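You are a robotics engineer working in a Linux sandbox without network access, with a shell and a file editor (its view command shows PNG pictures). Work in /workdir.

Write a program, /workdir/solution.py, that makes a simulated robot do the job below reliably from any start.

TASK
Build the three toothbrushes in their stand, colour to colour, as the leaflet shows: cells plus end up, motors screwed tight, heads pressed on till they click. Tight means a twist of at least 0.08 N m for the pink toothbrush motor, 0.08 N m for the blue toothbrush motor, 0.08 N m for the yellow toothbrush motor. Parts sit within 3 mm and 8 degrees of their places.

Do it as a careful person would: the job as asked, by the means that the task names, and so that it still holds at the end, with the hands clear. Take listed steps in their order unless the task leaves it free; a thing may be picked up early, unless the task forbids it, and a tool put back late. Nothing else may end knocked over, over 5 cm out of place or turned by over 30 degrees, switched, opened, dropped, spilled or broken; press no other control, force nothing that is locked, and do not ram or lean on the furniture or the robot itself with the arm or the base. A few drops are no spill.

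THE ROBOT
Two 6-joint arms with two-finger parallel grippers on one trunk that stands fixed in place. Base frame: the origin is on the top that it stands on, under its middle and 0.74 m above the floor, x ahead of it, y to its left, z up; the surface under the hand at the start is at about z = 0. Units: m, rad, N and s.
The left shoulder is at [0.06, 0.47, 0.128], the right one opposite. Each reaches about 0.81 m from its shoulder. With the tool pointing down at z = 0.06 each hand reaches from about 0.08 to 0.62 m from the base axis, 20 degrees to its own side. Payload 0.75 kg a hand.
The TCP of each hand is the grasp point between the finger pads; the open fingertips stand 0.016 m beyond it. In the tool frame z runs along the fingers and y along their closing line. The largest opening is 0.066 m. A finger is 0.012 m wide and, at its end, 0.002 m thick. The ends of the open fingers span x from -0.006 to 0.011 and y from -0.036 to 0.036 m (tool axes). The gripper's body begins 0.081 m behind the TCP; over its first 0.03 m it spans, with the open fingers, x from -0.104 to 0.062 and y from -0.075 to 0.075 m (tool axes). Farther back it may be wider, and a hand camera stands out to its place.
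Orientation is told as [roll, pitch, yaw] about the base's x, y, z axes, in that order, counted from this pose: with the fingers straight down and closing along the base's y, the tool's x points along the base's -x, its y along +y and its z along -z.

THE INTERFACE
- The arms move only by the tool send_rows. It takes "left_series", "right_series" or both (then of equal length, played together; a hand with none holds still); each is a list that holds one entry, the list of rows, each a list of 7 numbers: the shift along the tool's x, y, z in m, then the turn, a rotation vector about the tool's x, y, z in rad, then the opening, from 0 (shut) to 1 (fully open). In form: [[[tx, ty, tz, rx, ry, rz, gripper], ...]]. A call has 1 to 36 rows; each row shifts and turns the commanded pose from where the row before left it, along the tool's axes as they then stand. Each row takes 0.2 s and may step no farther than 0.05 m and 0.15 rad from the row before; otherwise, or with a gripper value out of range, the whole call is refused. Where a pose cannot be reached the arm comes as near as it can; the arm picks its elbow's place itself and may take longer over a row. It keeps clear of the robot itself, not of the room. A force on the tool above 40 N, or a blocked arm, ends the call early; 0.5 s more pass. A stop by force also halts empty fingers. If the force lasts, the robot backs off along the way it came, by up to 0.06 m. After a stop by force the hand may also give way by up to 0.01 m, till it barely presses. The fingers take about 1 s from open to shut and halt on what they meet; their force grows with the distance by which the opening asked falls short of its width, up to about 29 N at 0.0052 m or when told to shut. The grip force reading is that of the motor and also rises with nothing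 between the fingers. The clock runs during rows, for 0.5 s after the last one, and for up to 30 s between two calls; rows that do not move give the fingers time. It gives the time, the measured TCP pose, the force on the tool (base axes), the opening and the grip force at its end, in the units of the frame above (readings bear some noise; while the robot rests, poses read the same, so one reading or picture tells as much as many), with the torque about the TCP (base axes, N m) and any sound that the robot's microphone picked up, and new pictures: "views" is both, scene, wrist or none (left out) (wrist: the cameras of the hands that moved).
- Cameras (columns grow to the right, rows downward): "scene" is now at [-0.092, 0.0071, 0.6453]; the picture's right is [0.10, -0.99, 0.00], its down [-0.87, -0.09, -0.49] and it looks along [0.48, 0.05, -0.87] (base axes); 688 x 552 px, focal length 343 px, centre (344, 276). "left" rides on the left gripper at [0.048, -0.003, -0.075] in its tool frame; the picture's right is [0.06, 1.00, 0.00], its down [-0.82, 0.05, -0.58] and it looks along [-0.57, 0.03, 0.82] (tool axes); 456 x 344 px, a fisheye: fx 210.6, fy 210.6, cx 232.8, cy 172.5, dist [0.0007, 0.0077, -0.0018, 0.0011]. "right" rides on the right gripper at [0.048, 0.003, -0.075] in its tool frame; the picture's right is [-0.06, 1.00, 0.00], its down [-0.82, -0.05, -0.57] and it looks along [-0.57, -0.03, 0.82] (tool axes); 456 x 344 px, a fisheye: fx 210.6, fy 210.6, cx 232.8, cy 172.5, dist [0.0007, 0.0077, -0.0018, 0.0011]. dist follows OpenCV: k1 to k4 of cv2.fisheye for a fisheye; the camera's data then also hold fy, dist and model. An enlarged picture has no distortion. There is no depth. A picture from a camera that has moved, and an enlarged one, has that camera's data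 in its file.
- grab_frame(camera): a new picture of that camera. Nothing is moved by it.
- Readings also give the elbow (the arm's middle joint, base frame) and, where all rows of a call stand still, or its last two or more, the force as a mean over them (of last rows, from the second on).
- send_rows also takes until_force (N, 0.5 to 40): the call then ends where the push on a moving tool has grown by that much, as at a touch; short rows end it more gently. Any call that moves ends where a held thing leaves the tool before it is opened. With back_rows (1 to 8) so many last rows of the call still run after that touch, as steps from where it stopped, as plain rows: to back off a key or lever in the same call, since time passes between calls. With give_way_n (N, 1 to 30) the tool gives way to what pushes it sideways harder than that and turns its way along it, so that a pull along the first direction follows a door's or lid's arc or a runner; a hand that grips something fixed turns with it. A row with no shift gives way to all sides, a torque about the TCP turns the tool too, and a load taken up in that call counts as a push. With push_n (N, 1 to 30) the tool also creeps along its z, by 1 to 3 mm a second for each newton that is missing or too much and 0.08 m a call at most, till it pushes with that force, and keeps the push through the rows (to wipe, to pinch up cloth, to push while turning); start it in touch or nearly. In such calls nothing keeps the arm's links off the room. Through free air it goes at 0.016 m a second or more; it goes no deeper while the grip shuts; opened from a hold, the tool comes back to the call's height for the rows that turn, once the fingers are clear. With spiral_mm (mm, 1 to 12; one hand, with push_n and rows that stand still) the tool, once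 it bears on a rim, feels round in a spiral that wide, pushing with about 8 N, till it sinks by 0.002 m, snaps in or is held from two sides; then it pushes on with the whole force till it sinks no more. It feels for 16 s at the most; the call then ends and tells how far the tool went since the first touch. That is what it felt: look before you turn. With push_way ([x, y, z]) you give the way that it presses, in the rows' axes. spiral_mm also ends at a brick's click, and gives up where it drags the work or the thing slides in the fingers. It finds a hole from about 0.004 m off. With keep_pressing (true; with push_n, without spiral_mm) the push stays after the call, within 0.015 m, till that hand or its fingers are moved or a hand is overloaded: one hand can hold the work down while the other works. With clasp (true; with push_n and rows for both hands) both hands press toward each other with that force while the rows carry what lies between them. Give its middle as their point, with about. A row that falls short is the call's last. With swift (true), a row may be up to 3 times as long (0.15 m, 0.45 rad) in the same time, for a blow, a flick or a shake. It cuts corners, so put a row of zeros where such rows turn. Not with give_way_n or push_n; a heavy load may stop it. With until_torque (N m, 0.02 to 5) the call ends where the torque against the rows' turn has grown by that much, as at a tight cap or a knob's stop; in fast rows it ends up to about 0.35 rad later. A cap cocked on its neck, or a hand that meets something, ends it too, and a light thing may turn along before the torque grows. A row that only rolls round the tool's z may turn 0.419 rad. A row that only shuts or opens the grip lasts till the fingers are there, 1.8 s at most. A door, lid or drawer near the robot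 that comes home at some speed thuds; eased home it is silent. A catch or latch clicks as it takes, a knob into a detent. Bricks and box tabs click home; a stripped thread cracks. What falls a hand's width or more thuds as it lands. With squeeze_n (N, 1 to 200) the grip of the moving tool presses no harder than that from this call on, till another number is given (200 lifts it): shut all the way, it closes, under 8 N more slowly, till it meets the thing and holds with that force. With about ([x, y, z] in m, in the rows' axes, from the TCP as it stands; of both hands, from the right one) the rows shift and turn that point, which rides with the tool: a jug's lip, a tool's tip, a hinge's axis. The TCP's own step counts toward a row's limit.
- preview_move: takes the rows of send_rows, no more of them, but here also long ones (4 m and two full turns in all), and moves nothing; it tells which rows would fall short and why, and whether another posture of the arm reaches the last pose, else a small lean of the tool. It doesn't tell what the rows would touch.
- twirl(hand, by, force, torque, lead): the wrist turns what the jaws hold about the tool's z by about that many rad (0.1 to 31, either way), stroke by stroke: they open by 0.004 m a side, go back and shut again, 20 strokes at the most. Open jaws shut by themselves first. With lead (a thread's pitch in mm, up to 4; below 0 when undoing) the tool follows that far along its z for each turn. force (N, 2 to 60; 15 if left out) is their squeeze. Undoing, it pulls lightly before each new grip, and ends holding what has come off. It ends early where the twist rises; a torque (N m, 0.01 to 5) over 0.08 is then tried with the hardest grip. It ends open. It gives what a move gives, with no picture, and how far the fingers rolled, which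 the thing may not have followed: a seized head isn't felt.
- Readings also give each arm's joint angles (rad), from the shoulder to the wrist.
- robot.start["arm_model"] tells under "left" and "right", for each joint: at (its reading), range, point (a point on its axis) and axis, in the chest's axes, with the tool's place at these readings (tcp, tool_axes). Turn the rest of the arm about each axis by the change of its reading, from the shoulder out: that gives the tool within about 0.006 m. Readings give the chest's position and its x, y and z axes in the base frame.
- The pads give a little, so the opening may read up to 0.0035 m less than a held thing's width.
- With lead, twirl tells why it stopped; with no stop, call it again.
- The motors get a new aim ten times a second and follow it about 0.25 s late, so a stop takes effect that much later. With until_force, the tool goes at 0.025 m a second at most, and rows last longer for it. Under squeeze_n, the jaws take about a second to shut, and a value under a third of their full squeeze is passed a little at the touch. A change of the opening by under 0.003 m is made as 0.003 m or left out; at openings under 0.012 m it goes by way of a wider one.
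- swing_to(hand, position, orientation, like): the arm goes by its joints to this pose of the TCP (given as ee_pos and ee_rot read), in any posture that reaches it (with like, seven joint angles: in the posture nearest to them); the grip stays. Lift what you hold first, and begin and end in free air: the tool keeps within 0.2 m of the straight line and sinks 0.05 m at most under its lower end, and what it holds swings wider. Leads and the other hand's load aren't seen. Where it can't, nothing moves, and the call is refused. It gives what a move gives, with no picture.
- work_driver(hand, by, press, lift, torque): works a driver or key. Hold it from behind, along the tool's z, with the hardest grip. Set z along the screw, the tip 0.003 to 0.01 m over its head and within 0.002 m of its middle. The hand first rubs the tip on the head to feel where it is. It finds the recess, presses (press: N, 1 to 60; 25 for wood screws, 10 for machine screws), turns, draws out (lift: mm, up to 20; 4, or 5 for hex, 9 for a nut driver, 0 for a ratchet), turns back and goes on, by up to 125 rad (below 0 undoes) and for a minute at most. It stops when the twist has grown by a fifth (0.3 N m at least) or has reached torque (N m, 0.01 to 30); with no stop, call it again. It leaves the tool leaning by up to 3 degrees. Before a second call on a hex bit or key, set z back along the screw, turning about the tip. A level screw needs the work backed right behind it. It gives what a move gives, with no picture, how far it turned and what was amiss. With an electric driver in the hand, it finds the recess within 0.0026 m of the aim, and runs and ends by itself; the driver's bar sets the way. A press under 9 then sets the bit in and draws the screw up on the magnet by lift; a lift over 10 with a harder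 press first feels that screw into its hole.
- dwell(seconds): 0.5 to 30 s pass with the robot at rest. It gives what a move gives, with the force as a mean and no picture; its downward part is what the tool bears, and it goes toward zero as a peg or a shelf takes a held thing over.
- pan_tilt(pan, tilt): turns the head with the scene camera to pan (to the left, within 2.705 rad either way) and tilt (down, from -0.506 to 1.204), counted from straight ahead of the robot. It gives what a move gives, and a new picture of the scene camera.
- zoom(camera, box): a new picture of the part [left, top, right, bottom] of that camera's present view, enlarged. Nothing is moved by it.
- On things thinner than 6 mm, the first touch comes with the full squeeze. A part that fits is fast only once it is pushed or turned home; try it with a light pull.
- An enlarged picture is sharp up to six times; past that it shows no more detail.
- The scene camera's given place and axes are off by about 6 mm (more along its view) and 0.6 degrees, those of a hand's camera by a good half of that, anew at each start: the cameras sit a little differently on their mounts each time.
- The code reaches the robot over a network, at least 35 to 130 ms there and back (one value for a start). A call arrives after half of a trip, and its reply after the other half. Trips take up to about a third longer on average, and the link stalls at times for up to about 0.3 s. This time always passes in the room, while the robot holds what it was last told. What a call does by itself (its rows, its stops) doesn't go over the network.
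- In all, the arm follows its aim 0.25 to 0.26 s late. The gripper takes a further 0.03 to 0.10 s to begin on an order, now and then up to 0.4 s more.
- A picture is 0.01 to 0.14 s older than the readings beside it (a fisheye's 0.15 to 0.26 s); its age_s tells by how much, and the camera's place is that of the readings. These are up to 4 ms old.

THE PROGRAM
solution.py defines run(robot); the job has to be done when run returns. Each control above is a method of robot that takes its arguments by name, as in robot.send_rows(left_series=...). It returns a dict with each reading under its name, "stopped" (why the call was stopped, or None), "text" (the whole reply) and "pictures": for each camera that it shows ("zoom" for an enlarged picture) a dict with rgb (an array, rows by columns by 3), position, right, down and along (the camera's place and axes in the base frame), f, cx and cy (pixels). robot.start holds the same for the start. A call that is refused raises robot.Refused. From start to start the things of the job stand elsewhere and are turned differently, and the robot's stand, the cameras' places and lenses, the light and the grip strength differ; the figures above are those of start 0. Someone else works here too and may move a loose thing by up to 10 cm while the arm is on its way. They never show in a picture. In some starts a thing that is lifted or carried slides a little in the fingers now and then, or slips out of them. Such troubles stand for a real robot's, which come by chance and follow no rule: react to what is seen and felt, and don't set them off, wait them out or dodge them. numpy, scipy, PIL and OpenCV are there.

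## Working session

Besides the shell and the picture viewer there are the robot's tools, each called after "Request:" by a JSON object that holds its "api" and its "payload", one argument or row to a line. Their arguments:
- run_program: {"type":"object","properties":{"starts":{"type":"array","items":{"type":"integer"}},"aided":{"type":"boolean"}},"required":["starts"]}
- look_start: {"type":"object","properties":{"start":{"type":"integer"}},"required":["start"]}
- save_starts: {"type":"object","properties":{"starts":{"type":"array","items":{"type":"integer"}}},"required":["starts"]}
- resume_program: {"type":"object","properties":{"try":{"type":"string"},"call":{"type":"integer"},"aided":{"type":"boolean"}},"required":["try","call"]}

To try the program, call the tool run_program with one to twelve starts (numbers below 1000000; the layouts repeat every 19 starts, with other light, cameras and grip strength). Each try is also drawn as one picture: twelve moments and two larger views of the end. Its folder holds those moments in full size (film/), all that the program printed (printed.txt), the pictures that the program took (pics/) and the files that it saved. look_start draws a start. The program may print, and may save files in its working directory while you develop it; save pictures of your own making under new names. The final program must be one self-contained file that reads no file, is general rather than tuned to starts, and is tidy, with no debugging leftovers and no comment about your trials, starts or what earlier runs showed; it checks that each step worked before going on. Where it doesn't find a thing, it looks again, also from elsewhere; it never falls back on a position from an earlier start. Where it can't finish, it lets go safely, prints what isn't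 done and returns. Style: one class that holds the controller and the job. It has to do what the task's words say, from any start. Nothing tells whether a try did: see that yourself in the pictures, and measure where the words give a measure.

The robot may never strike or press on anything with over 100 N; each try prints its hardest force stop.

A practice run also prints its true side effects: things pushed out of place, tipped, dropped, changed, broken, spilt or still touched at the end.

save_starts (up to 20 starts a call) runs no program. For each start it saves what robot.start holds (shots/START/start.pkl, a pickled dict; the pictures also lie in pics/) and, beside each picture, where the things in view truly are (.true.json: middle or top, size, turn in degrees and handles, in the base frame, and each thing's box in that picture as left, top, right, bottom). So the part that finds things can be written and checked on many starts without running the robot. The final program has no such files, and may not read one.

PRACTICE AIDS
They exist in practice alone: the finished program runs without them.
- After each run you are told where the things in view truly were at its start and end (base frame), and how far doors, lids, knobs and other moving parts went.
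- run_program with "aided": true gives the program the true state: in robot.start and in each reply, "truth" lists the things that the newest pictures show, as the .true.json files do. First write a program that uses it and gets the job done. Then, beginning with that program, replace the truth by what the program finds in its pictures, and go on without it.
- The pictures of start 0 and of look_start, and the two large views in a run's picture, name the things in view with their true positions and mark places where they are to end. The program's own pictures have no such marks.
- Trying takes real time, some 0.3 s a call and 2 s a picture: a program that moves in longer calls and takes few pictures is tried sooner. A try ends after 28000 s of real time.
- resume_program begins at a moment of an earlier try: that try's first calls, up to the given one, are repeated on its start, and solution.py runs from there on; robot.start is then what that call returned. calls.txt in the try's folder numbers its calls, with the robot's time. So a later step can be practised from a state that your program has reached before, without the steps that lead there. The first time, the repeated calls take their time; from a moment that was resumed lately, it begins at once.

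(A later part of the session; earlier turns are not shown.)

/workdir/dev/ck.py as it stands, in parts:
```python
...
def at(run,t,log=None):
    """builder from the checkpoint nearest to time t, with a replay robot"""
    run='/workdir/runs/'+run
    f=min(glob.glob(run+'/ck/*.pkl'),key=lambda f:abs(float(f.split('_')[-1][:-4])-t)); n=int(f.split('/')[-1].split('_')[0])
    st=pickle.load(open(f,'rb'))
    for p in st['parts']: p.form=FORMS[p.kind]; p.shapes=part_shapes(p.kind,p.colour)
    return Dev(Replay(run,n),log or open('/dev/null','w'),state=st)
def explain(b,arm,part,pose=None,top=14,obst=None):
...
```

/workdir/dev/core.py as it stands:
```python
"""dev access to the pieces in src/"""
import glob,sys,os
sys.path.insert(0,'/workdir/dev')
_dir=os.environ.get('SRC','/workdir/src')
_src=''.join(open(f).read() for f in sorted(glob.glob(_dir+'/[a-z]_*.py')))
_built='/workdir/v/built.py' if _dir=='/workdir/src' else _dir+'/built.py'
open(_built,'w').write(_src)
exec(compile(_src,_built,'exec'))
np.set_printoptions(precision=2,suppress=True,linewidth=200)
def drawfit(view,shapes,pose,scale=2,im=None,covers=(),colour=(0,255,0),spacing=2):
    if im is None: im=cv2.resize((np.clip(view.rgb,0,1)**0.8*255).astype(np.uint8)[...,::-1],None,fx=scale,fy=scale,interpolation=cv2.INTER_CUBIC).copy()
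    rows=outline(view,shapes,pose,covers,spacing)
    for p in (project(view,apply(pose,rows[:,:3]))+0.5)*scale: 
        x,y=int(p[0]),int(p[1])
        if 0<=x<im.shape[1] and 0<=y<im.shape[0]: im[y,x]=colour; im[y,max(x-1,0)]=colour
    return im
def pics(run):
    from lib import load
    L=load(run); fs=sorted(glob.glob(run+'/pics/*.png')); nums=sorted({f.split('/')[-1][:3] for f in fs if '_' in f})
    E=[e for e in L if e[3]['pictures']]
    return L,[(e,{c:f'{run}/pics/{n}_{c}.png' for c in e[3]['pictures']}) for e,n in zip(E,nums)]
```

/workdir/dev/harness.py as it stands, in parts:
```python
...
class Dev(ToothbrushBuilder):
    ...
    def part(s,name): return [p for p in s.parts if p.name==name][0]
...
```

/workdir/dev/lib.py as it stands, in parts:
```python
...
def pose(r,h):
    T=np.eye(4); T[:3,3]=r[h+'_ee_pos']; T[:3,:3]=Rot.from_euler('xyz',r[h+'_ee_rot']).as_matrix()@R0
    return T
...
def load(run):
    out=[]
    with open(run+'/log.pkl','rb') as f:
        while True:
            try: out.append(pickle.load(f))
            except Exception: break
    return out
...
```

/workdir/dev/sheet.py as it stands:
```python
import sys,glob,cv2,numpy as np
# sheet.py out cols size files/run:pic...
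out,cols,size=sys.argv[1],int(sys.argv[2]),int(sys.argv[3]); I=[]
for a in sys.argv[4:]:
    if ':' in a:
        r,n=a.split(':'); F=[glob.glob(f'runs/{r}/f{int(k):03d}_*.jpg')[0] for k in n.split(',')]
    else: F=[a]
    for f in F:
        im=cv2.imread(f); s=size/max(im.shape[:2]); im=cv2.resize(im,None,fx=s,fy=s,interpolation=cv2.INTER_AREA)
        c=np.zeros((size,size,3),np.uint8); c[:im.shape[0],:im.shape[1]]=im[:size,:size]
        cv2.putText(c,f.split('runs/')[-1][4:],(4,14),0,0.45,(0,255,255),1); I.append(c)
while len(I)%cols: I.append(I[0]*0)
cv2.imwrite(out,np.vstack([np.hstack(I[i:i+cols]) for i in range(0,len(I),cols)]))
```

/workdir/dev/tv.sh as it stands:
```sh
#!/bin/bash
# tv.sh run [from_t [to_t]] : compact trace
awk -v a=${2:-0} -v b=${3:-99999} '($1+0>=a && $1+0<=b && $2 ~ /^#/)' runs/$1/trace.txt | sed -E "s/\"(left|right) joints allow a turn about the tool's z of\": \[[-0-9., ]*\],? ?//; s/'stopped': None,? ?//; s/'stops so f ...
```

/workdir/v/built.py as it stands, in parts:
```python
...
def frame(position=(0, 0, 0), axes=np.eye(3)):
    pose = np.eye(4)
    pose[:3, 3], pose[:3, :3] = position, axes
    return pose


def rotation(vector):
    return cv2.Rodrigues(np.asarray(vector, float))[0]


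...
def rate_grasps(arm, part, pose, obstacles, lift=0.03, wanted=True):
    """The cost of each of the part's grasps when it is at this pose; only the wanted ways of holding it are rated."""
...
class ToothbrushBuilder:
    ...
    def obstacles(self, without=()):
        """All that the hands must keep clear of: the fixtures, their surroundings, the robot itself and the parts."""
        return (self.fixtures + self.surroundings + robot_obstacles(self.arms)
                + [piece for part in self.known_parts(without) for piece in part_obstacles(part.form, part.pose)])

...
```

```bash
cd /workdir; export OMP_NUM_THREADS=1; cat > dev/u5.py <<'E'
from ck import *
b=at(sys.argv[1],float(sys.argv[2])); p=b.part(sys.argv[3]); print(p.pose[:3]*[1,1,1,1000]); 
for a in b.arms: a.barred=[]; a.shunned=[]
flip=lambda T: T@frame(0.008*Z,rotation(np.pi*X))
for T in (p.pose,flip(p.pose)):
  for a in b.arms:
    c=rate_grasps(a,p,T,b.obstacles([p])); print(a.name,'axis',T[:3,2],'min',c.min(), 'n',np.isfinite(c).sum())
    if a.name in sys.argv[4:]: explain(b,a,p,T,10)
E
python3 dev/u5.py 029_start30 1179 "yellow ring" right; python3 dev/u5.py 029_start25 1131 "pink ring" right left; grep -E "rerated" runs/029_start25/trace.txt | tail -8 | cut -c1-150;  grep -E "rerated" runs/029_start30/trace.txt | tail -2| cut -c1-150
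```

```text
[[   1.        0.        0.0024  -24.7398]
 [   0.        1.       -0.0039 -287.7285]
 [  -0.0024    0.0039    1.       -0.0949]]
left axis [ 0.0024 -0.0039  1.    ] min inf n 0
right axis [ 0.0024 -0.0039  1.    ] min 5.122285970896578 n 1
sc -4.5 grip 1 lean    0 spin  90 tilt   0 cl 0.00 foot -8 tips 0.6 clear -6.5 lim q2 0.43 slack 0.09
sc -6.7 grip 0 lean    0 spin  90 tilt   0 cl 0.00 foot -6 tips -1.8 clear -8.7 lim q2 0.44 slack 0.09
sc -9.3 grip 1 lean    0 spin  75 tilt   0 cl 0.00 foot -7 tips -3.1 clear -0.5 lim q2 0.43 slack 0.09
sc -9.4 grip 2 lean  -12 spin 270 tilt  12 cl -0.00 foot -3 tips 0.6 clear -11.4 lim q5 0.29 slack 0.19
sc -9.5 grip 2 lean  -12 spin 255 tilt  12 cl -0.00 foot -9 tips -3.2 clear -10.1 lim q5 0.11 slack 0.01
sc -11.4 grip 0 lean  -12 spin 270 tilt  12 cl -0.00 foot -1 tips -1.8 clear -13.4 lim q5 0.29 slack 0.19
sc -12.1 grip 0 lean    0 spin 285 tilt   0 cl -0.00 foot -21 tips -4.0 clear -6.7 lim q2 0.42 slack 0.08
sc -12.5 grip 2 lean    0 spin  90 tilt   0 cl 0.00 foot -4 tips -4.2 clear -10.8 lim q2 0.45 slack 0.10
sc -12.5 grip 1 lean    0 spin 270 tilt   0 cl -0.00 foot -23 tips -2.7 clear -4.1 lim q2 0.43 slack 0.08
sc -12.7 grip 1 lean  -36 spin 135 tilt  36 cl -0.00 foot -22 tips -4.2 clear -13.6 lim q2 0.43 slack 0.29
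left axis [-0.0024  0.0039 -1.    ] min inf n 0
right axis [-0.0024  0.0039 -1.    ] min inf n 0
sc -17.8 grip 2 lean  135 spin 270 tilt  45 cl -0.00 foot 50 tips -4.5 clear -19.8 lim q5 0.09 slack -0.01
sc -18.3 grip 1 lean -135 spin  90 tilt  45 cl 0.00 foot 62 tips -5.0 clear -20.3 lim q4 0.68 slack 0.58
sc -18.7 grip 0 lean  135 spin 270 tilt  45 cl -0.00 foot 51 tips -6.2 clear -20.1 lim q5 0.09 slack -0.01
sc -20.1 grip 0 lean -135 spin  90 tilt  45 cl 0.00 foot 64 tips -6.7 clear -20.1 lim q4 0.68 slack 0.58
sc -21.2 grip 1 lean -135 spin 105 tilt  45 cl 0.00 foot 69 tips -7.1 clear -23.1 lim q4 0.65 slack 0.55
sc -21.2 grip 1 lean -135 spin  75 tilt  45 cl 0.00 foot 51 tips -7.1 clear -20.7 lim q4 0.73 slack 0.63
sc -22.6 grip 1 lean -135 spin 195 tilt  45 cl 0.00 foot 23 tips -7.5 clear -11.1 lim q2 0.67 slack 0.40
sc -22.9 grip 2 lean  120 spin  15 tilt  60 cl -0.00 foot 28 tips -7.6 clear -22.7 lim q5 0.16 slack 0.06
sc -23.1 grip 2 lean -135 spin 195 tilt  45 cl 0.00 foot 25 tips -7.7 clear -14.0 lim q2 0.68 slack 0.40
sc -23.2 grip 0 lean  135 spin 255 tilt  45 cl -0.00 foot 41 tips -7.7 clear -24.5 lim q5 0.16 slack 0.06
[[   0.0009    0.143     0.9897 -113.2935]
 [  -0.0003    0.9897   -0.143    16.1947]
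 [  -1.       -0.0001    0.001     8.4329]]
left axis [ 0.9897 -0.143   0.001 ] min inf n 0
sc -0.5 grip 1 lean   90 spin 150 tilt  30 cl 0.50 foot 208 tips 0.3 clear -2.5 lim q1 0.89 slack 0.10
sc -1.8 grip 3 lean   12 spin 135 tilt  45 cl 0.00 foot 180 tips 0.3 clear -3.8 lim q5 0.80 slack -0.09
sc -2.9 grip 0 lean   90 spin 150 tilt  30 cl 0.50 foot 208 tips 0.3 clear -4.9 lim q1 0.89 slack 0.09
sc -5.3 grip 2 lean   90 spin 150 tilt  30 cl 0.50 foot 207 tips 0.3 clear -7.3 lim q1 0.89 slack 0.09
sc -6.2 grip 1 lean   90 spin 135 tilt  45 cl 0.71 foot 170 tips -2.1 clear -7.6 lim q5 0.13 slack -0.09
sc -6.2 grip 0 lean   90 spin 135 tilt  45 cl 0.71 foot 170 tips -2.1 clear -6.7 lim q5 0.13 slack -0.09
sc -6.2 grip 2 lean   90 spin 135 tilt  45 cl 0.71 foot 169 tips -2.1 clear -4.5 lim q5 0.14 slack -0.09
sc -7.7 grip 1 lean   72 spin 195 tilt  23 cl -0.26 foot 324 tips 0.9 clear -9.7 lim q1 0.37 slack 0.27
sc -8.6 grip 0 lean   72 spin 195 tilt  23 cl -0.26 foot 324 tips 1.9 clear -10.6 lim q1 0.37 slack 0.27
sc -9.4 grip 2 lean   72 spin 195 tilt  23 cl -0.26 foot 324 tips 2.6 clear -11.4 lim q1 0.38 slack 0.28
right axis [ 0.9897 -0.143   0.001 ] min 6.68673975011291 n 1
sc 1.9 grip 3 lean    0 spin 225 tilt  45 cl -0.00 foot 154 tips 2.2 clear -0.1 lim q5 0.54 slack -0.11
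sc 0.2 grip 3 lean   12 spin 225 tilt  45 cl 0.00 foot 99 tips 2.4 clear -1.8 lim q3 0.60 slack -0.10
sc 0.0 grip 1 lean   90 spin 210 tilt  30 cl -0.50 foot 185 tips 0.3 clear -2.0 lim q1 0.94 slack 0.05
sc -0.5 grip 1 lean   90 spin 150 tilt  30 cl 0.50 foot 324 tips 0.3 clear -2.5 lim q4 0.15 slack 0.05
sc -0.7 grip 2 lean   72 spin 210 tilt  35 cl -0.50 foot 181 tips -0.2 clear 0.8 lim q5 0.61 slack 0.15
sc -2.4 grip 0 lean   90 spin 210 tilt  30 cl -0.50 foot 185 tips 0.3 clear -4.4 lim q1 0.94 slack 0.05
sc -2.6 grip 0 lean   72 spin 210 tilt  35 cl -0.50 foot 182 tips -0.9 clear -1.1 lim q5 0.60 slack 0.16
sc -2.7 grip 3 lean   12 spin 210 tilt  30 cl 0.00 foot 122 tips 2.2 clear -4.7 lim q5 0.27 slack 0.04
sc -2.9 grip 0 lean   90 spin 150 tilt  30 cl 0.50 foot 325 tips 0.3 clear -4.9 lim q4 0.15 slack 0.05
sc -4.5 grip 1 lean   72 spin 210 tilt  35 cl -0.50 foot 182 tips -1.5 clear -3.5 lim q5 0.59 slack 0.16
left axis [-0.9897  0.143  -0.001 ] min inf n 0
sc -1.5 grip 1 lean  -90 spin  30 tilt  30 cl 0.50 foot 208 tips 0.3 clear -3.5 lim q1 0.89 slack 0.10
sc -1.8 grip 3 lean    0 spin 225 tilt  45 cl 0.00 foot 180 tips 0.3 clear -3.8 lim q5 0.80 slack -0.09
sc -3.9 grip 0 lean  -90 spin  30 tilt  30 cl 0.50 foot 208 tips 0.3 clear -5.9 lim q1 0.89 slack 0.09
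sc -6.2 grip 1 lean  -90 spin  45 tilt  45 cl 0.71 foot 170 tips -2.1 clear -7.5 lim q5 0.13 slack -0.09
sc -6.2 grip 0 lean  -90 spin  45 tilt  45 cl 0.71 foot 169 tips -2.1 clear -5.8 lim q5 0.13 slack -0.09
sc -6.2 grip 2 lean  -90 spin  45 tilt  45 cl 0.71 foot 169 tips -2.1 clear -4.0 lim q5 0.14 slack -0.10
sc -6.3 grip 2 lean  -90 spin  30 tilt  30 cl 0.50 foot 207 tips 0.3 clear -8.3 lim q1 0.89 slack 0.09
sc -6.5 grip 2 lean -105 spin  30 tilt  33 cl 0.50 foot 217 tips -0.2 clear -8.5 lim q5 0.47 slack 0.34
sc -8.8 grip 0 lean -105 spin  30 tilt  33 cl 0.50 foot 218 tips -0.7 clear -10.8 lim q5 0.46 slack 0.35
sc -10.0 grip 3 lean   12 spin 210 tilt  30 cl -0.00 foot 149 tips 0.2 clear -12.0 lim q5 0.33 slack 0.09
right axis [-0.9897  0.143  -0.001 ] min inf n 0
sc 1.9 grip 3 lean   12 spin 135 tilt  45 cl -0.00 foot 154 tips 2.2 clear -0.1 lim q5 0.54 slack -0.11
sc 0.2 grip 3 lean    0 spin 135 tilt  45 cl 0.00 foot 99 tips 2.4 clear -1.8 lim q3 0.60 slack -0.10
sc -0.5 grip 2 lean -105 spin 330 tilt  33 cl -0.50 foot 181 tips -0.2 clear 2.7 lim q5 0.76 slack 0.10
sc -1.0 grip 1 lean  -90 spin 330 tilt  30 cl -0.50 foot 185 tips 0.3 clear -3.0 lim q1 0.94 slack 0.05
sc -1.5 grip 1 lean  -90 spin  30 tilt  30 cl 0.50 foot 324 tips 0.3 clear -3.5 lim q4 0.15 slack 0.05
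sc -2.1 grip 0 lean -105 spin 330 tilt  33 cl -0.50 foot 181 tips -0.7 clear 0.9 lim q5 0.75 slack 0.11
sc -2.7 grip 3 lean    0 spin 150 tilt  30 cl 0.00 foot 122 tips 2.2 clear -4.7 lim q5 0.27 slack 0.04
sc -3.3 grip 0 lean  -90 spin 330 tilt  30 cl -0.50 foot 185 tips 0.3 clear -5.3 lim q1 0.94 slack 0.05
sc -3.6 grip 1 lean   90 spin 150 tilt  30 cl 0.50 foot 183 tips 0.3 clear -5.6 lim q1 0.95 slack 0.05
sc -3.7 grip 1 lean -105 spin 330 tilt  33 cl -0.50 foot 181 tips -1.2 clear -1.4 lim q5 0.73 slack 0.11
1129.6 #571   rerated costs=[6.7 inf] change=[ -0.7   0.1  -0.7  -0.4  -3.1 -38.7]
1137.2 #575   rerated costs=[8.1 7.4] change=[ 0.5 -0.5  0.5  0.2  0.5 -0.8]
1174.5 #614   rerated costs=[7.2 inf] change=[-0.4  0.5 -0.5  0.1  0.6  1.1]
1182.0 #618   rerated costs=[10.1  inf] change=[ 0.   0.1 -0.4 -0.2 -1.7 -3.5]
1240.5 #656   rerated costs=[7.1 inf] change=[ -0.6   0.   -0.7   0.1   1.1 -44.2]
1248.4 #660   rerated costs=[10.   9.6] change=[ 0.3 -0.5  0.4 -0.2 -1.9  1.1]
1284.3 #696   rerated costs=[7.8 inf] change=[-0.4  0.7 -0.5  0.1  0.6 -0.6]
1344.8 #734   rerated costs=[7.6 inf] change=[ -0.5  -0.1  -0.7  -0.2  -1.1 -36.7]
1145.2 #570   rerated costs=[2.8 2.4] change=[0.2 0.  0.8 3.4 3.6 0. ]
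1178.4 #598   rerated costs=[6.5 inf] change=[ 0.1  1.1 -0.1  5.   0.3 -0. ]
```

```bash
cd /workdir; python3 dev/sheet.py v/a.png 3 520 029_start25:65,66 029_start30:72 runs/029_start25/pics/000_scene.png runs/029_start30/pics/000_scene.png 029_start27:65
```

```text
(no output)
```

View /workdir/v/a.png

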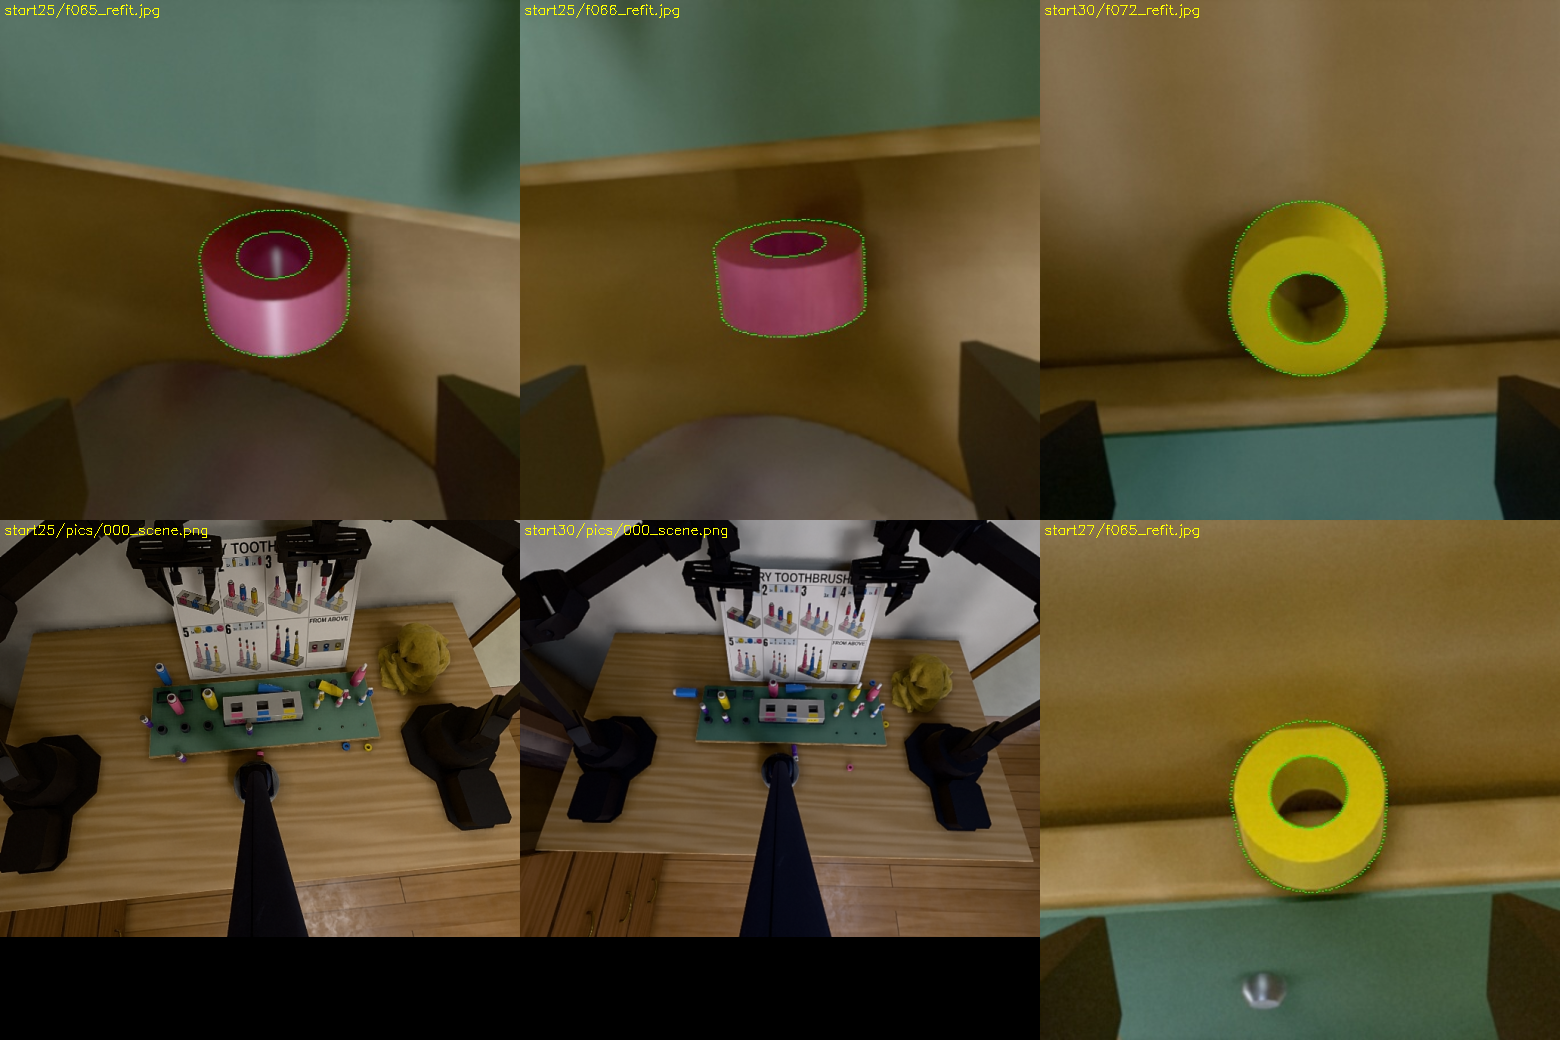

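```bash
cd /workdir; X="eye|scene|look" W=230 N=30 dev/tv.sh 029_start25 1131 1170; X="eye|scene|look" W=230 N=30 dev/tv.sh 029_start25 1242 1280;  X="eye|scene|look" W=230 N=12 dev/tv.sh 029_start25 46 80; X="eye|scene|look" W=230 N=12 dev/tv.sh 029_start30 60 90; X="eye|scene|look" W=230 N=22 dev/tv.sh 029_start20 410 450
```

```text
1131.1 #572 CHECKPOINT what= cpu=96.8
1131.1 #572 MOVE part=pink ring arm=right cost=10.7 lean=90 w=18 pocket=None goal=[-157.2 -117.2 9. ]
1137.2 #573 travelled arm=right lack=0.579 n=0 d=[-0.5 0.2 -0.2 -1.5 -2.7 1.1] trim=[-3.4 1.2 -0.8 3.8 -0.1 -5.6]
1137.2 #575 refit part=pink ring hits=69.3 share=0.533 d=[ 0.5 -0.5 0.5 0.2 0.5 -0.8] mid=[-108.8 15.2 8.9] spin=-4.13 tilt=90 true=[-109. 16. 8.]y-98.0t90 pic=66
1137.2 #575 rerated costs=[8.1 7.4] change=[ 0.5 -0.5 0.5 0.2 0.5 -0.8]
1141.9 #580 homed log=[1.4 0.9 2.1 0.3] d=[ 0.6 -0. -0.2]
1142.9 #581 near d=[ 1.5 0.1 -0.8 -2.6 0.3 0.6] op=30.1
1164.0 #607 NOT homed log=[1.3 1.6 1.8 1.7 1.7 1.7 1.7 1.7 1.7 1.7 1.7 1.7 1.7 1.7 1.7 1.7 1.7 1.7 1.7 1.7 1.7 1.7 1.7 1.7 1.7] d=[1.4 0.3 2.1]
1164.0 #607 shut op=30.1 d=[ 1.3 0.2 2.1 8.6 2.6 -5.5]
1168.3 #611 CHECKPOINT what= cpu=101
1168.3 #611 MOVE part=pink ring arm=right cost=10.1 lean=72 w=18 pocket=None goal=[-122.2 -77.2 9. ]
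1242.0 #657 CHECKPOINT what= cpu=123
1242.0 #657 MOVE part=pink ring arm=right cost=12.6 lean=90 w=18 pocket=None goal=[-157.2 -117.2 9. ]
1248.4 #658 travelled arm=right lack=0.493 n=0 d=[-0.2 -0.3 0.1 -0. 2.3 0.4] trim=[ 0.6 1.1 -0.1 -3.2 -0.7 4.1]
1248.4 #660 refit part=pink ring hits=67.6 share=0.524 d=[ 0.3 -0.5 0.4 -0.2 -1.9 1.1] mid=[-108.9 15.1 8.9] spin=176 tilt=90 true=[-109. 16. 8.]y-98.0t90 pic=70
1248.4 #660 rerated costs=[10. 9.6] change=[ 0.3 -0.5 0.4 -0.2 -1.9 1.1]
1251.2 #662 homed log=[0.5] d=[-0.4 0.6 -0. ]
1252.2 #663 near d=[-0.6 -0.2 -0.8 1. 2.1 -3.5] op=30.1
1273.5 #689 NOT homed log=[1.2 1.5 1.8 1.8 1.8 1.9 1.9 1.8 1.8 1.9 1.8 1.8 1.8 1.8 1.8 2. 1.9 1.9 1.8 1.8 1.9 2. 1.7 1.8 1.9] d=[-0.9 0.8 2.2]
1273.5 #689 shut op=30.4 d=[-0.8 0.7 2.2 7.1 -1.4 19.1]
1277.8 #693 CHECKPOINT what= cpu=128
1277.8 #693 MOVE part=pink ring arm=right cost=10.7 lean=72 w=18 pocket=None goal=[-122.2 -77.2 9. ]
 46.9 #35 CHECKPOINT what= cpu=17.6
 46.9 #35 MOVE part=pink ring arm=right cost=7.69 lean=90 w=18 pocket=None goal=[-63.2 117.2 23. ]
 66.2 #37 travelled arm=right lack=0.407 n=26 d=[-1.3 -2.9 -2.2 -6.2 3.9 1.8] trim=[-0.4 -0.1 -0.7 -0.8 -0.6 2. ]
 66.2 #39 refit part=pink ring hits=66.4 share=0.527 d=[ 1.1 -0.1 -0.9 1.8 14.6 -13.1] mid=[-107.6 15.8 8. ] spin=173 tilt=90.9 true=[-109. 16. 8.]y-98.0t90 pic=1
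 66.2 #39 rerated costs=[6.2 inf] change=[ 1.2 -0.2 -1. 1.8 14.6 -13.1]
 67.7 #40 CHECKPOINT what= cpu=26.7
 67.7 #40 MOVE part=blue handle arm=left cost=0.0212 lean=0 w=26 pocket=1 goal=[ 0. 0. 26.]
 61.6 #46 CHECKPOINT what= cpu=20.7
 61.6 #46 MOVE part=dry cell arm=left cost=7.71 lean=105 w=14 pocket=None goal=[-142.3 182.3 7. ]
 70.2 #47 travelled arm=right lack=-3.38 n=0 d=[ 1. -0.6 -0.5 0.2 0.4 1. ] trim=[ 1. -0.4 -0. 0. 0.5 1.3]
 74.8 #48 travelled arm=left lack=1.73e-14 n=0 d=[ 1.9 0.4 1.5 -8.3 0. -3.5] trim=[-0.2 1.5 -1.2 1.8 1. 0.8]
 74.8 #50 refit part=dry cell hits=179 share=0.773 d=[ 1.4 0.8 0.2 4.4 -35.3 -2.7] mid=[-122.7 -11.5 5.9] spin=5.15 tilt=92 true=[-124. -12. 7.]y-83.0t90 pic=2
 74.8 #50 rerated costs=[3.8 4.8] change=[ 1. 0.8 -0.5 4.4 -35.3 -2.7]
 81.0 #57 homed log=[1.7 1.3 1.8 1. 1. 0.9] d=[1.3 0.3 1.4]
 81.9 #58 near d=[ 5.9 0.1 13.4 -3.4 5.1 -8.7] op=30
 82.9 #59 NOT homed log=[8.2] d=[ 6.6 0.3 17. ]
 82.9 #59 shut op=30 d=[ 6.7 0.3 17. -1.4 5.3 -9.1]
 84.9 #61 SHORT lag=[ 20.8 11.4 46.4 -2.5 -63.4 20.2] q=[1.5 0.6 1.2 0.2 1.3 1.5]
 85.7 #62 TROUBLE why=the left arm falls short of its aim
 411.0 #257 CHECKPOINT what= cpu=147
 411.0 #257 MOVE part=dry cell arm=left cost=8.24 lean=120 w=14 pocket=None goal=[-142.3 102.3 7. ]
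 411.0 #258 PREVIEW room=[-12.8 13.5 -4.4] barred=False
 420.6 #259 travelled arm=left lack=-7.89 n=1 d=[ 1.7 1.8 1.7 2.9 -1.5 14.2] trim=[ 5.2 1.4 2.6 4.5 -6.3 3. ]
 420.6 #261 refit part=dry cell hits=147 share=0.66 d=[ -0.8 -0.4 0.7 -20.5 -0.5 -1.5] mid=[-18.5 309.6 6.2] spin=-88.8 tilt=91.2 true=[-18. 310. 7.]y1.0t90 pic=26
 420.6 #261 rerated costs=[4. 3.8] change=[ -0.8 -0.2 0.2 -20.5 -0.5 -1.5]
 423.6 #264 homed log=[1.1 0.3] d=[-0.1 0.6 -0.2]
 424.6 #265 near d=[-0.1 -2.3 5.2 3.5 5.3 -2.9] op=30.4
 425.4 #266 NOT homed log=[3.7] d=[ 0.3 -3.5 7.5]
 425.4 #266 shut op=30.4 d=[ 0.4 -3.6 7.5 4.5 5.2 -2.9]
 429.7 #270 CHECKPOINT what= cpu=152
 429.7 #270 MOVE part=dry cell arm=left cost=8.86 lean=120 w=14 pocket=None goal=[-135. 120. 7.]
 429.7 #271 PREVIEW room=[-26.7 1.1 -15.7] barred=False
 441.1 #272 travelled arm=left lack=0.627 n=0 d=[ 0.5 1. -0.9 -2.5 -3.3 -2.5] trim=[ 0.4 0.6 -1.4 1. 1.7 0. ]
 441.1 #274 refit part=dry cell hits=120 share=0.557 d=[ 0.6 -0.6 1.9 -0.7 0. 3.1] mid=[-17.9 309. 8.1] spin=-88.8 tilt=91.2 true=[-18. 310. 7.]y1.0t90 pic=27
 441.1 #274 rerated costs=[4.6 3.8] change=[ 0.5 -0.6 1.9 -0.7 0. 3.1]
 444.1 #277 homed log=[0.8 0.7] d=[-0.3 0.3 -1.4]
 444.9 #278 near d=[-0.4 -6.5 11.1 -6.4 -4.3 -2.3] op=30.4
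 445.9 #279 NOT homed log=[7.4] d=[-0.2 -8.1 14.4]
 445.9 #279 shut op=30.4 d=[-0.2 -8.1 14.4 -4.4 -1.6 -0.9]
 447.7 #281 SHORT lag=[-18.6 31.3 52.7 -13.1 -74.5 1.3] q=[ 1.1 -0.2 2.5 -0.2 1.3 2.8]
 448.6 #282 TROUBLE why=the left arm falls short of its aim
```

```bash
cd /workdir; export OMP_NUM_THREADS=1; cat dev/lib.py | head -60; python3 - <<'E'
import sys; sys.path.insert(0,'/workdir/dev')
from harness import *
for r in (20,30,29):
    L=load(f'/workdir/runs/029_start{r}')
    for e in L:
        if e[1]=='preview_move': print(r,e[0],{k:(v if k!='text' else v[:420]) for k,v in e[3].items() if k not in('pictures','truth')})
E
```

```text
import numpy as np, time, pickle
from scipy.spatial.transform import Rotation as Rot
np.set_printoptions(precision=4,suppress=True,linewidth=200)
R0=np.diag([-1.,1,-1])
def pose(r,h):
    T=np.eye(4); T[:3,3]=r[h+'_ee_pos']; T[:3,:3]=Rot.from_euler('xyz',r[h+'_ee_rot']).as_matrix()@R0
    return T
def mk(p,yaw=0,tilt=0,side=0):
    T=np.eye(4); T[:3,3]=p
    T[:3,:3]=Rot.from_euler('ZYX',[yaw,tilt,side],degrees=True).as_matrix()@R0
    return T
class Logger:
    def __init__(s,robot):
        s._r=robot; s.start=robot.start; s.Refused=robot.Refused; s._f=open('log.pkl','wb'); s._n=0; s._t0=time.time(); s._p=0
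        s._dump('start',{},robot.start)
    def _dump(s,name,kw,r):
        d={k:v for k,v in r.items() if k!='pictures'}
        d['pictures']={c:{k:v for k,v in p.items() if k!='rgb'} for c,p in r.get('pictures',{}).items()}
        if d['pictures']:
            d['pic']=s._p; s._p+=1
        pickle.dump((s._n,name,kw,d,time.time()-s._t0),s._f); s._f.flush()
    def __getattr__(s,name):
        f=getattr(s._r,name)
        def g(**kw):
            s._n+=1
            r=f(**kw); s._dump(name,kw,r); return r
        return g
def load(run):
    out=[]
    with open(run+'/log.pkl','rb') as f:
        while True:
            try: out.append(pickle.load(f))
            except Exception: break
    return out
class Bot:
    def __init__(s,robot):
        s.r=Logger(robot); s.last=robot.start
        s.cmd={h:pose(s.last,h) for h in('left','right')}; s.grip={'left':1,'right':1}
    def rows(s,h,T,n=None):
        A=s.cmd[h]; d=T[:3,3]-A[:3,3]; w=Rot.from_matrix(A[:3,:3].T@T[:3,:3]).as_rotvec()
        m=int(max(1,np.ceil(np.linalg.norm(d)/0.045),np.ceil(np.linalg.norm(w)/0.145)))
        if n is None: return m
        out=[]
        for i in range(n):
            R=A[:3,:3]@Rot.from_rotvec(w*i/n).as_matrix()
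            out.append([*map(float,R.T@d/n),*map(float,w/n),float(s.grip[h])])
        s.cmd[h]=T.copy()
        return out
    def move(s,n=None,kw={},**goal):
        n=n or max(s.rows(h,T) for h,T in goal.items())
        s.last=s.r.send_rows(**{h+'_series':[s.rows(h,T,n)] for h,T in goal.items()},**kw)
        return s.last
20 254 {'stopped': None, 'text': "left hand would fall short: row 6 (row 6: the arm would meet the robot's body; short by 0.007 m and 0.017 rad; no clear posture reaches the last pose from here; it does with the tool turned by [0.0, 0.227, 0.122] rad about the base axes)", 'left hand would fall short': "row 6 (row 6: the arm would meet the robot's body; short by 0.007 m and 0.017 rad; no clear posture reaches the last pose from here; it does with the tool turned by [0.0, 0.227, 0.122] rad about the base axes)"}
20 256 {'stopped': None, 'text': "left hand would fall short: row 6 (row 6: the arm would meet the robot's body; short by 0.014 m and 0.07 rad; no clear posture reaches the last pose from here; it does with the tool turned by [0.0, 0.471, 0.244] rad about the base axes)", 'left hand would fall short': "row 6 (row 6: the arm would meet the robot's body; short by 0.014 m and 0.07 rad; no clear posture reaches the last pose from here; it does with the tool turned by [0.0, 0.471, 0.244] rad about the base axes)"}
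20 258 {'stopped': None, 'text': 'every row is in reach', 'every row is in reach': ''}
20 271 {'stopped': None, 'text': "left hand would fall short: row 5, 6 (row 5: the arm would meet the robot's body; short by 0.004 m and 0.262 rad; no clear posture reaches the last pose from here; it does with the tool turned by [0.0, 0.227, 0.122] rad about the base axes)", 'left hand would fall short': "row 5, 6 (row 5: the arm would meet the robot's body; short by 0.004 m and 0.262 rad; no clear posture reaches the last pose from here; it does with the tool turned by [0.0, 0.227, 0.122] rad about the base axes)"}
20 345 {'stopped': None, 'text': 'every row is in reach', 'every row is in reach': ''}
30 172 {'stopped': None, 'text': 'every row is in reach', 'every row is in reach': ''}
30 178 {'stopped': None, 'text': 'every row is in reach', 'every row is in reach': ''}
30 595 {'stopped': None, 'text': 'every row is in reach', 'every row is in reach': ''}
30 600 {'stopped': None, 'text': "right hand would fall short: row 6 (row 6: the arm would meet the robot's body; short by 0.006 m and 0.0 rad; no clear posture reaches the last pose from here; it does with the tool turned by [-0.192, -0.175, -0.052] rad about the base axes)", 'right hand would fall short': "row 6 (row 6: the arm would meet the robot's body; short by 0.006 m and 0.0 rad; no clear posture reaches the last pose from here; it does with the tool turned by [-0.192, -0.175, -0.052] rad about the base axes)"}
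30 635 {'stopped': None, 'text': "right hand would fall short: row 6 (row 6: the arm would meet the robot's body; short by 0.018 m and 0.175 rad; no clear posture reaches the last pose from here; it does with the tool turned by [-0.052, 0.244, 0.07] rad about the base axes)", 'right hand would fall short': "row 6 (row 6: the arm would meet the robot's body; short by 0.018 m and 0.175 rad; no clear posture reaches the last pose from here; it does with the tool turned by [-0.052, 0.244, 0.07] rad about the base axes)"}
29 268 {'stopped': None, 'text': 'every row is in reach', 'every row is in reach': ''}
29 522 {'stopped': None, 'text': 'every row is in reach', 'every row is in reach': ''}
29 549 {'stopped': None, 'text': 'every row is in reach', 'every row is in reach': ''}
29 555 {'stopped': None, 'text': 'every row is in reach', 'every row is in reach': ''}
29 593 {'stopped': None, 'text': "right hand would fall short: row 6 (row 6: the arm would meet the robot's body; short by 0.017 m and 0.157 rad; no clear posture reaches the last pose from here; it does with the tool turned by [-0.227, -0.087, -0.122] rad about the base axes)", 'right hand would fall short': "row 6 (row 6: the arm would meet the robot's body; short by 0.017 m and 0.157 rad; no clear posture reaches the last pose from here; it does with the tool turned by [-0.227, -0.087, -0.122] rad about the base axes)"}
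29 595 {'stopped': None, 'text': "right hand would fall short: row 6 (row 6: the arm would meet the robot's body; short by 0.014 m and 0.052 rad; no clear posture reaches the last pose from here; it does with the tool turned by [-0.227, -0.087, -0.122] rad about the base axes)", 'right hand would fall short': "row 6 (row 6: the arm would meet the robot's body; short by 0.014 m and 0.052 rad; no clear posture reaches the last pose from here; it does with the tool turned by [-0.227, -0.087, -0.122] rad about the base axes)"}
```

```bash
cd /workdir; export OMP_NUM_THREADS=1; python3 - <<'E'
import sys; sys.path.insert(0,'/workdir/dev')
from harness import *
for r,a,n in ((20,'left',range(262,270)),(20,'left',range(275,282)),(30,'left',range(55,62)),(25,'right',range(579,586))):
    L={e[0]:e for e in load(f'/workdir/runs/029_start{r}')}
    for k in n:
        e=L[k]; R=e[3]
        if a+'_ee_pos' in R: print(r,k,e[1],R[a+'_ee_pos'],R[a+'_contact_force'],R[a+'_joint angles'],R['text'][:0],{k:v for k,v in R.items() if not k.startswith(('left','right','chest','head')) and k not in('t','text','truth','pictures','stopped')})
print(L[582][3]['text'])
E
```

```text
20 262 send_rows [0.1607, 0.3551, 0.0473] [2.1, -2.1, -1.1] [1.134, -0.15, 0.0, 2.494, -0.229, 1.241, -0.325]  {}
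20 263 send_rows [0.1611, 0.364, 0.0312] [-0.1, -0.3, 2.6] [1.114, -0.124, 0.0, 2.541, -0.241, 1.164, -0.328]  {}
20 264 send_rows [0.1599, 0.3643, 0.0313] [0.3, -0.1, -0.4] [1.121, -0.124, 0.0, 2.543, -0.241, 1.168, -0.326]  {}
20 265 send_rows [0.1597, 0.3703, 0.021] [0.7, -0.9, 2.3] [1.107, -0.103, 0.0, 2.573, -0.251, 1.117, -0.323]  {}
20 266 send_rows [0.1601, 0.371, 0.0198] [0.1, -0.4, 1.4] [1.105, -0.099, 0.0, 2.574, -0.253, 1.112, -0.323]  {}
20 267 send_rows [0.1601, 0.3711, 0.0198] [0.0, -1.0, 2.0] [1.105, -0.099, 0.0, 2.574, -0.253, 1.11, -0.323]  {}
20 268 send_rows [0.1613, 0.3498, 0.0531] [-0.5, -0.8, -3.9] [1.145, -0.154, 0.0, 2.47, -0.225, 1.267, -0.33]  {}
20 269 swing_to [0.1611, 0.3496, 0.0534] [0.2, 0.0, -0.8] [1.147, -0.154, 0.0, 2.47, -0.225, 1.269, -0.326]  {}
20 275 send_rows [0.1605, 0.3594, 0.052] [-0.1, 0.0, -3.1] [1.124, -0.183, 0.0, 2.503, -0.227, 1.257, 2.803]  {}
20 276 send_rows [0.1597, 0.3696, 0.0351] [-1.0, -0.1, 1.1] [1.105, -0.159, 0.0, 2.557, -0.239, 1.176, 2.801]  {}
20 277 send_rows [0.1599, 0.3696, 0.035] [-0.2, -1.9, -0.9] [1.105, -0.159, 0.0, 2.557, -0.241, 1.175, 2.803]  {}
20 278 send_rows [0.1596, 0.3714, 0.0318] [-0.7, -0.2, 2.0] [1.103, -0.159, 0.0, 2.571, -0.246, 1.155, 2.81]  {}
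20 279 send_rows [0.1597, 0.3718, 0.0316] [-0.1, 0.9, 0.3] [1.101, -0.157, 0.0, 2.571, -0.246, 1.155, 2.806]  {}
20 280 send_rows [0.1597, 0.3719, 0.0316] [-0.3, 0.6, 0.9] [1.101, -0.157, 0.0, 2.571, -0.246, 1.155, 2.806]  {}
20 281 send_rows [0.1602, 0.3508, 0.0703] [0.6, -0.8, -2.0] [1.141, -0.216, 0.0, 2.452, -0.216, 1.33, 2.8]  {}
30 55 send_rows [0.0616, -0.0485, 0.0418] [0.0, -0.7, -0.5] [1.478, 0.623, 0.0, 1.293, 0.253, 1.182, 1.503]  {}
30 56 send_rows [0.0615, -0.0486, 0.042] [0.0, -1.8, -0.9] [1.478, 0.623, 0.0, 1.293, 0.253, 1.182, 1.503]  {}
30 57 send_rows [0.0619, -0.049, 0.0421] [-1.0, 1.8, 2.2] [1.477, 0.621, 0.0, 1.293, 0.255, 1.18, 1.499]  {}
30 58 send_rows [0.0624, -0.0497, 0.0367] [0.5, 0.5, 1.3] [1.477, 0.63, 0.0, 1.299, 0.255, 1.164, 1.497]  {}
30 59 send_rows [0.0623, -0.0496, 0.0363] [0.3, -2.0, 1.3] [1.477, 0.63, 0.0, 1.299, 0.255, 1.164, 1.497]  {}
30 60 send_rows [0.0624, -0.0495, 0.0361] [0.6, -1.1, 2.0] [1.477, 0.63, 0.0, 1.299, 0.255, 1.164, 1.497]  {}
30 61 send_rows [0.0739, -0.0495, 0.0778] [0.0, -1.2, -3.2] [1.454, 0.588, 0.0, 1.227, 0.248, 1.281, 1.501]  {}
25 579 send_rows [0.0666, -0.0304, 0.0351] [-0.7, -1.1, -1.5] [1.607, 0.211, 0.0, 2.084, -0.312, 0.374, -1.178]  {}
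25 580 send_rows [0.0677, -0.029, 0.0363] [-0.6, -2.0, -1.1] [1.602, 0.211, 0.0, 2.08, -0.298, 0.372, -1.19]  {}
25 581 send_rows [0.0695, -0.0202, 0.0198] [0.4, -3.2, 1.2] [1.597, 0.267, 0.0, 2.068, -0.342, 0.319, -1.147]  {}
25 582 send_rows [0.0694, -0.0189, 0.0194] [1.4, -9.6, 7.4] [1.597, 0.272, 0.0, 2.063, -0.356, 0.318, -1.129]  {}
25 583 send_rows [0.0694, -0.0184, 0.0194] [-0.1, -9.6, 12.2] [1.597, 0.274, 0.0, 2.063, -0.353, 0.316, -1.134]  {}
25 584 send_rows [0.0695, -0.018, 0.0193] [0.2, -4.7, 6.6] [1.597, 0.274, 0.0, 2.063, -0.356, 0.311, -1.126]  {}
25 585 send_rows [0.0695, -0.0181, 0.0192] [-0.5, -5.4, 8.9] [1.597, 0.274, 0.0, 2.063, -0.356, 0.311, -1.126]  {}
t: 1143.7
left_ee_pos: [0.2862, 0.3499, 0.2803]
left_ee_rot: [0.012, 0.106, -1.045]
left_contact_force: [-0.3, 0.0, -0.1]
left_ft_torque: [0.01, 0.01, 0.0]
left_opening: 0.0655
left_gripper_force: 0.0
left_joint angles: [0.538, -0.274, 0.0, 1.689, -0.065, 1.812, -0.522]
left_elbow: [0.04, 0.4822, 0.4329]
right_ee_pos: [0.0694, -0.0189, 0.0194]
right_ee_rot: [-0.515, 0.043, 3.025]
right_contact_force: [1.4, -9.6, 7.4]
right_ft_torque: [-0.19, 0.02, 0.0]
right_opening: 0.0302
right_gripper_force: 0.6
right_joint angles: [1.597, 0.272, 0.0, 2.063, -0.356, 0.318, -1.129]
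right_elbow: [0.0559, -0.3319, 0.4009]
right joints allow a turn about the tool's z of: [0.175, 0.0]
chest position: [0.0, 0.0001, 0.1278]
chest axes: [[1.0, 0.0, 0.0], [0.0, 1.0, 0.0], [0.0, 0.0, 1.0]]
head pan, tilt: [-0.091, 1.201]
```

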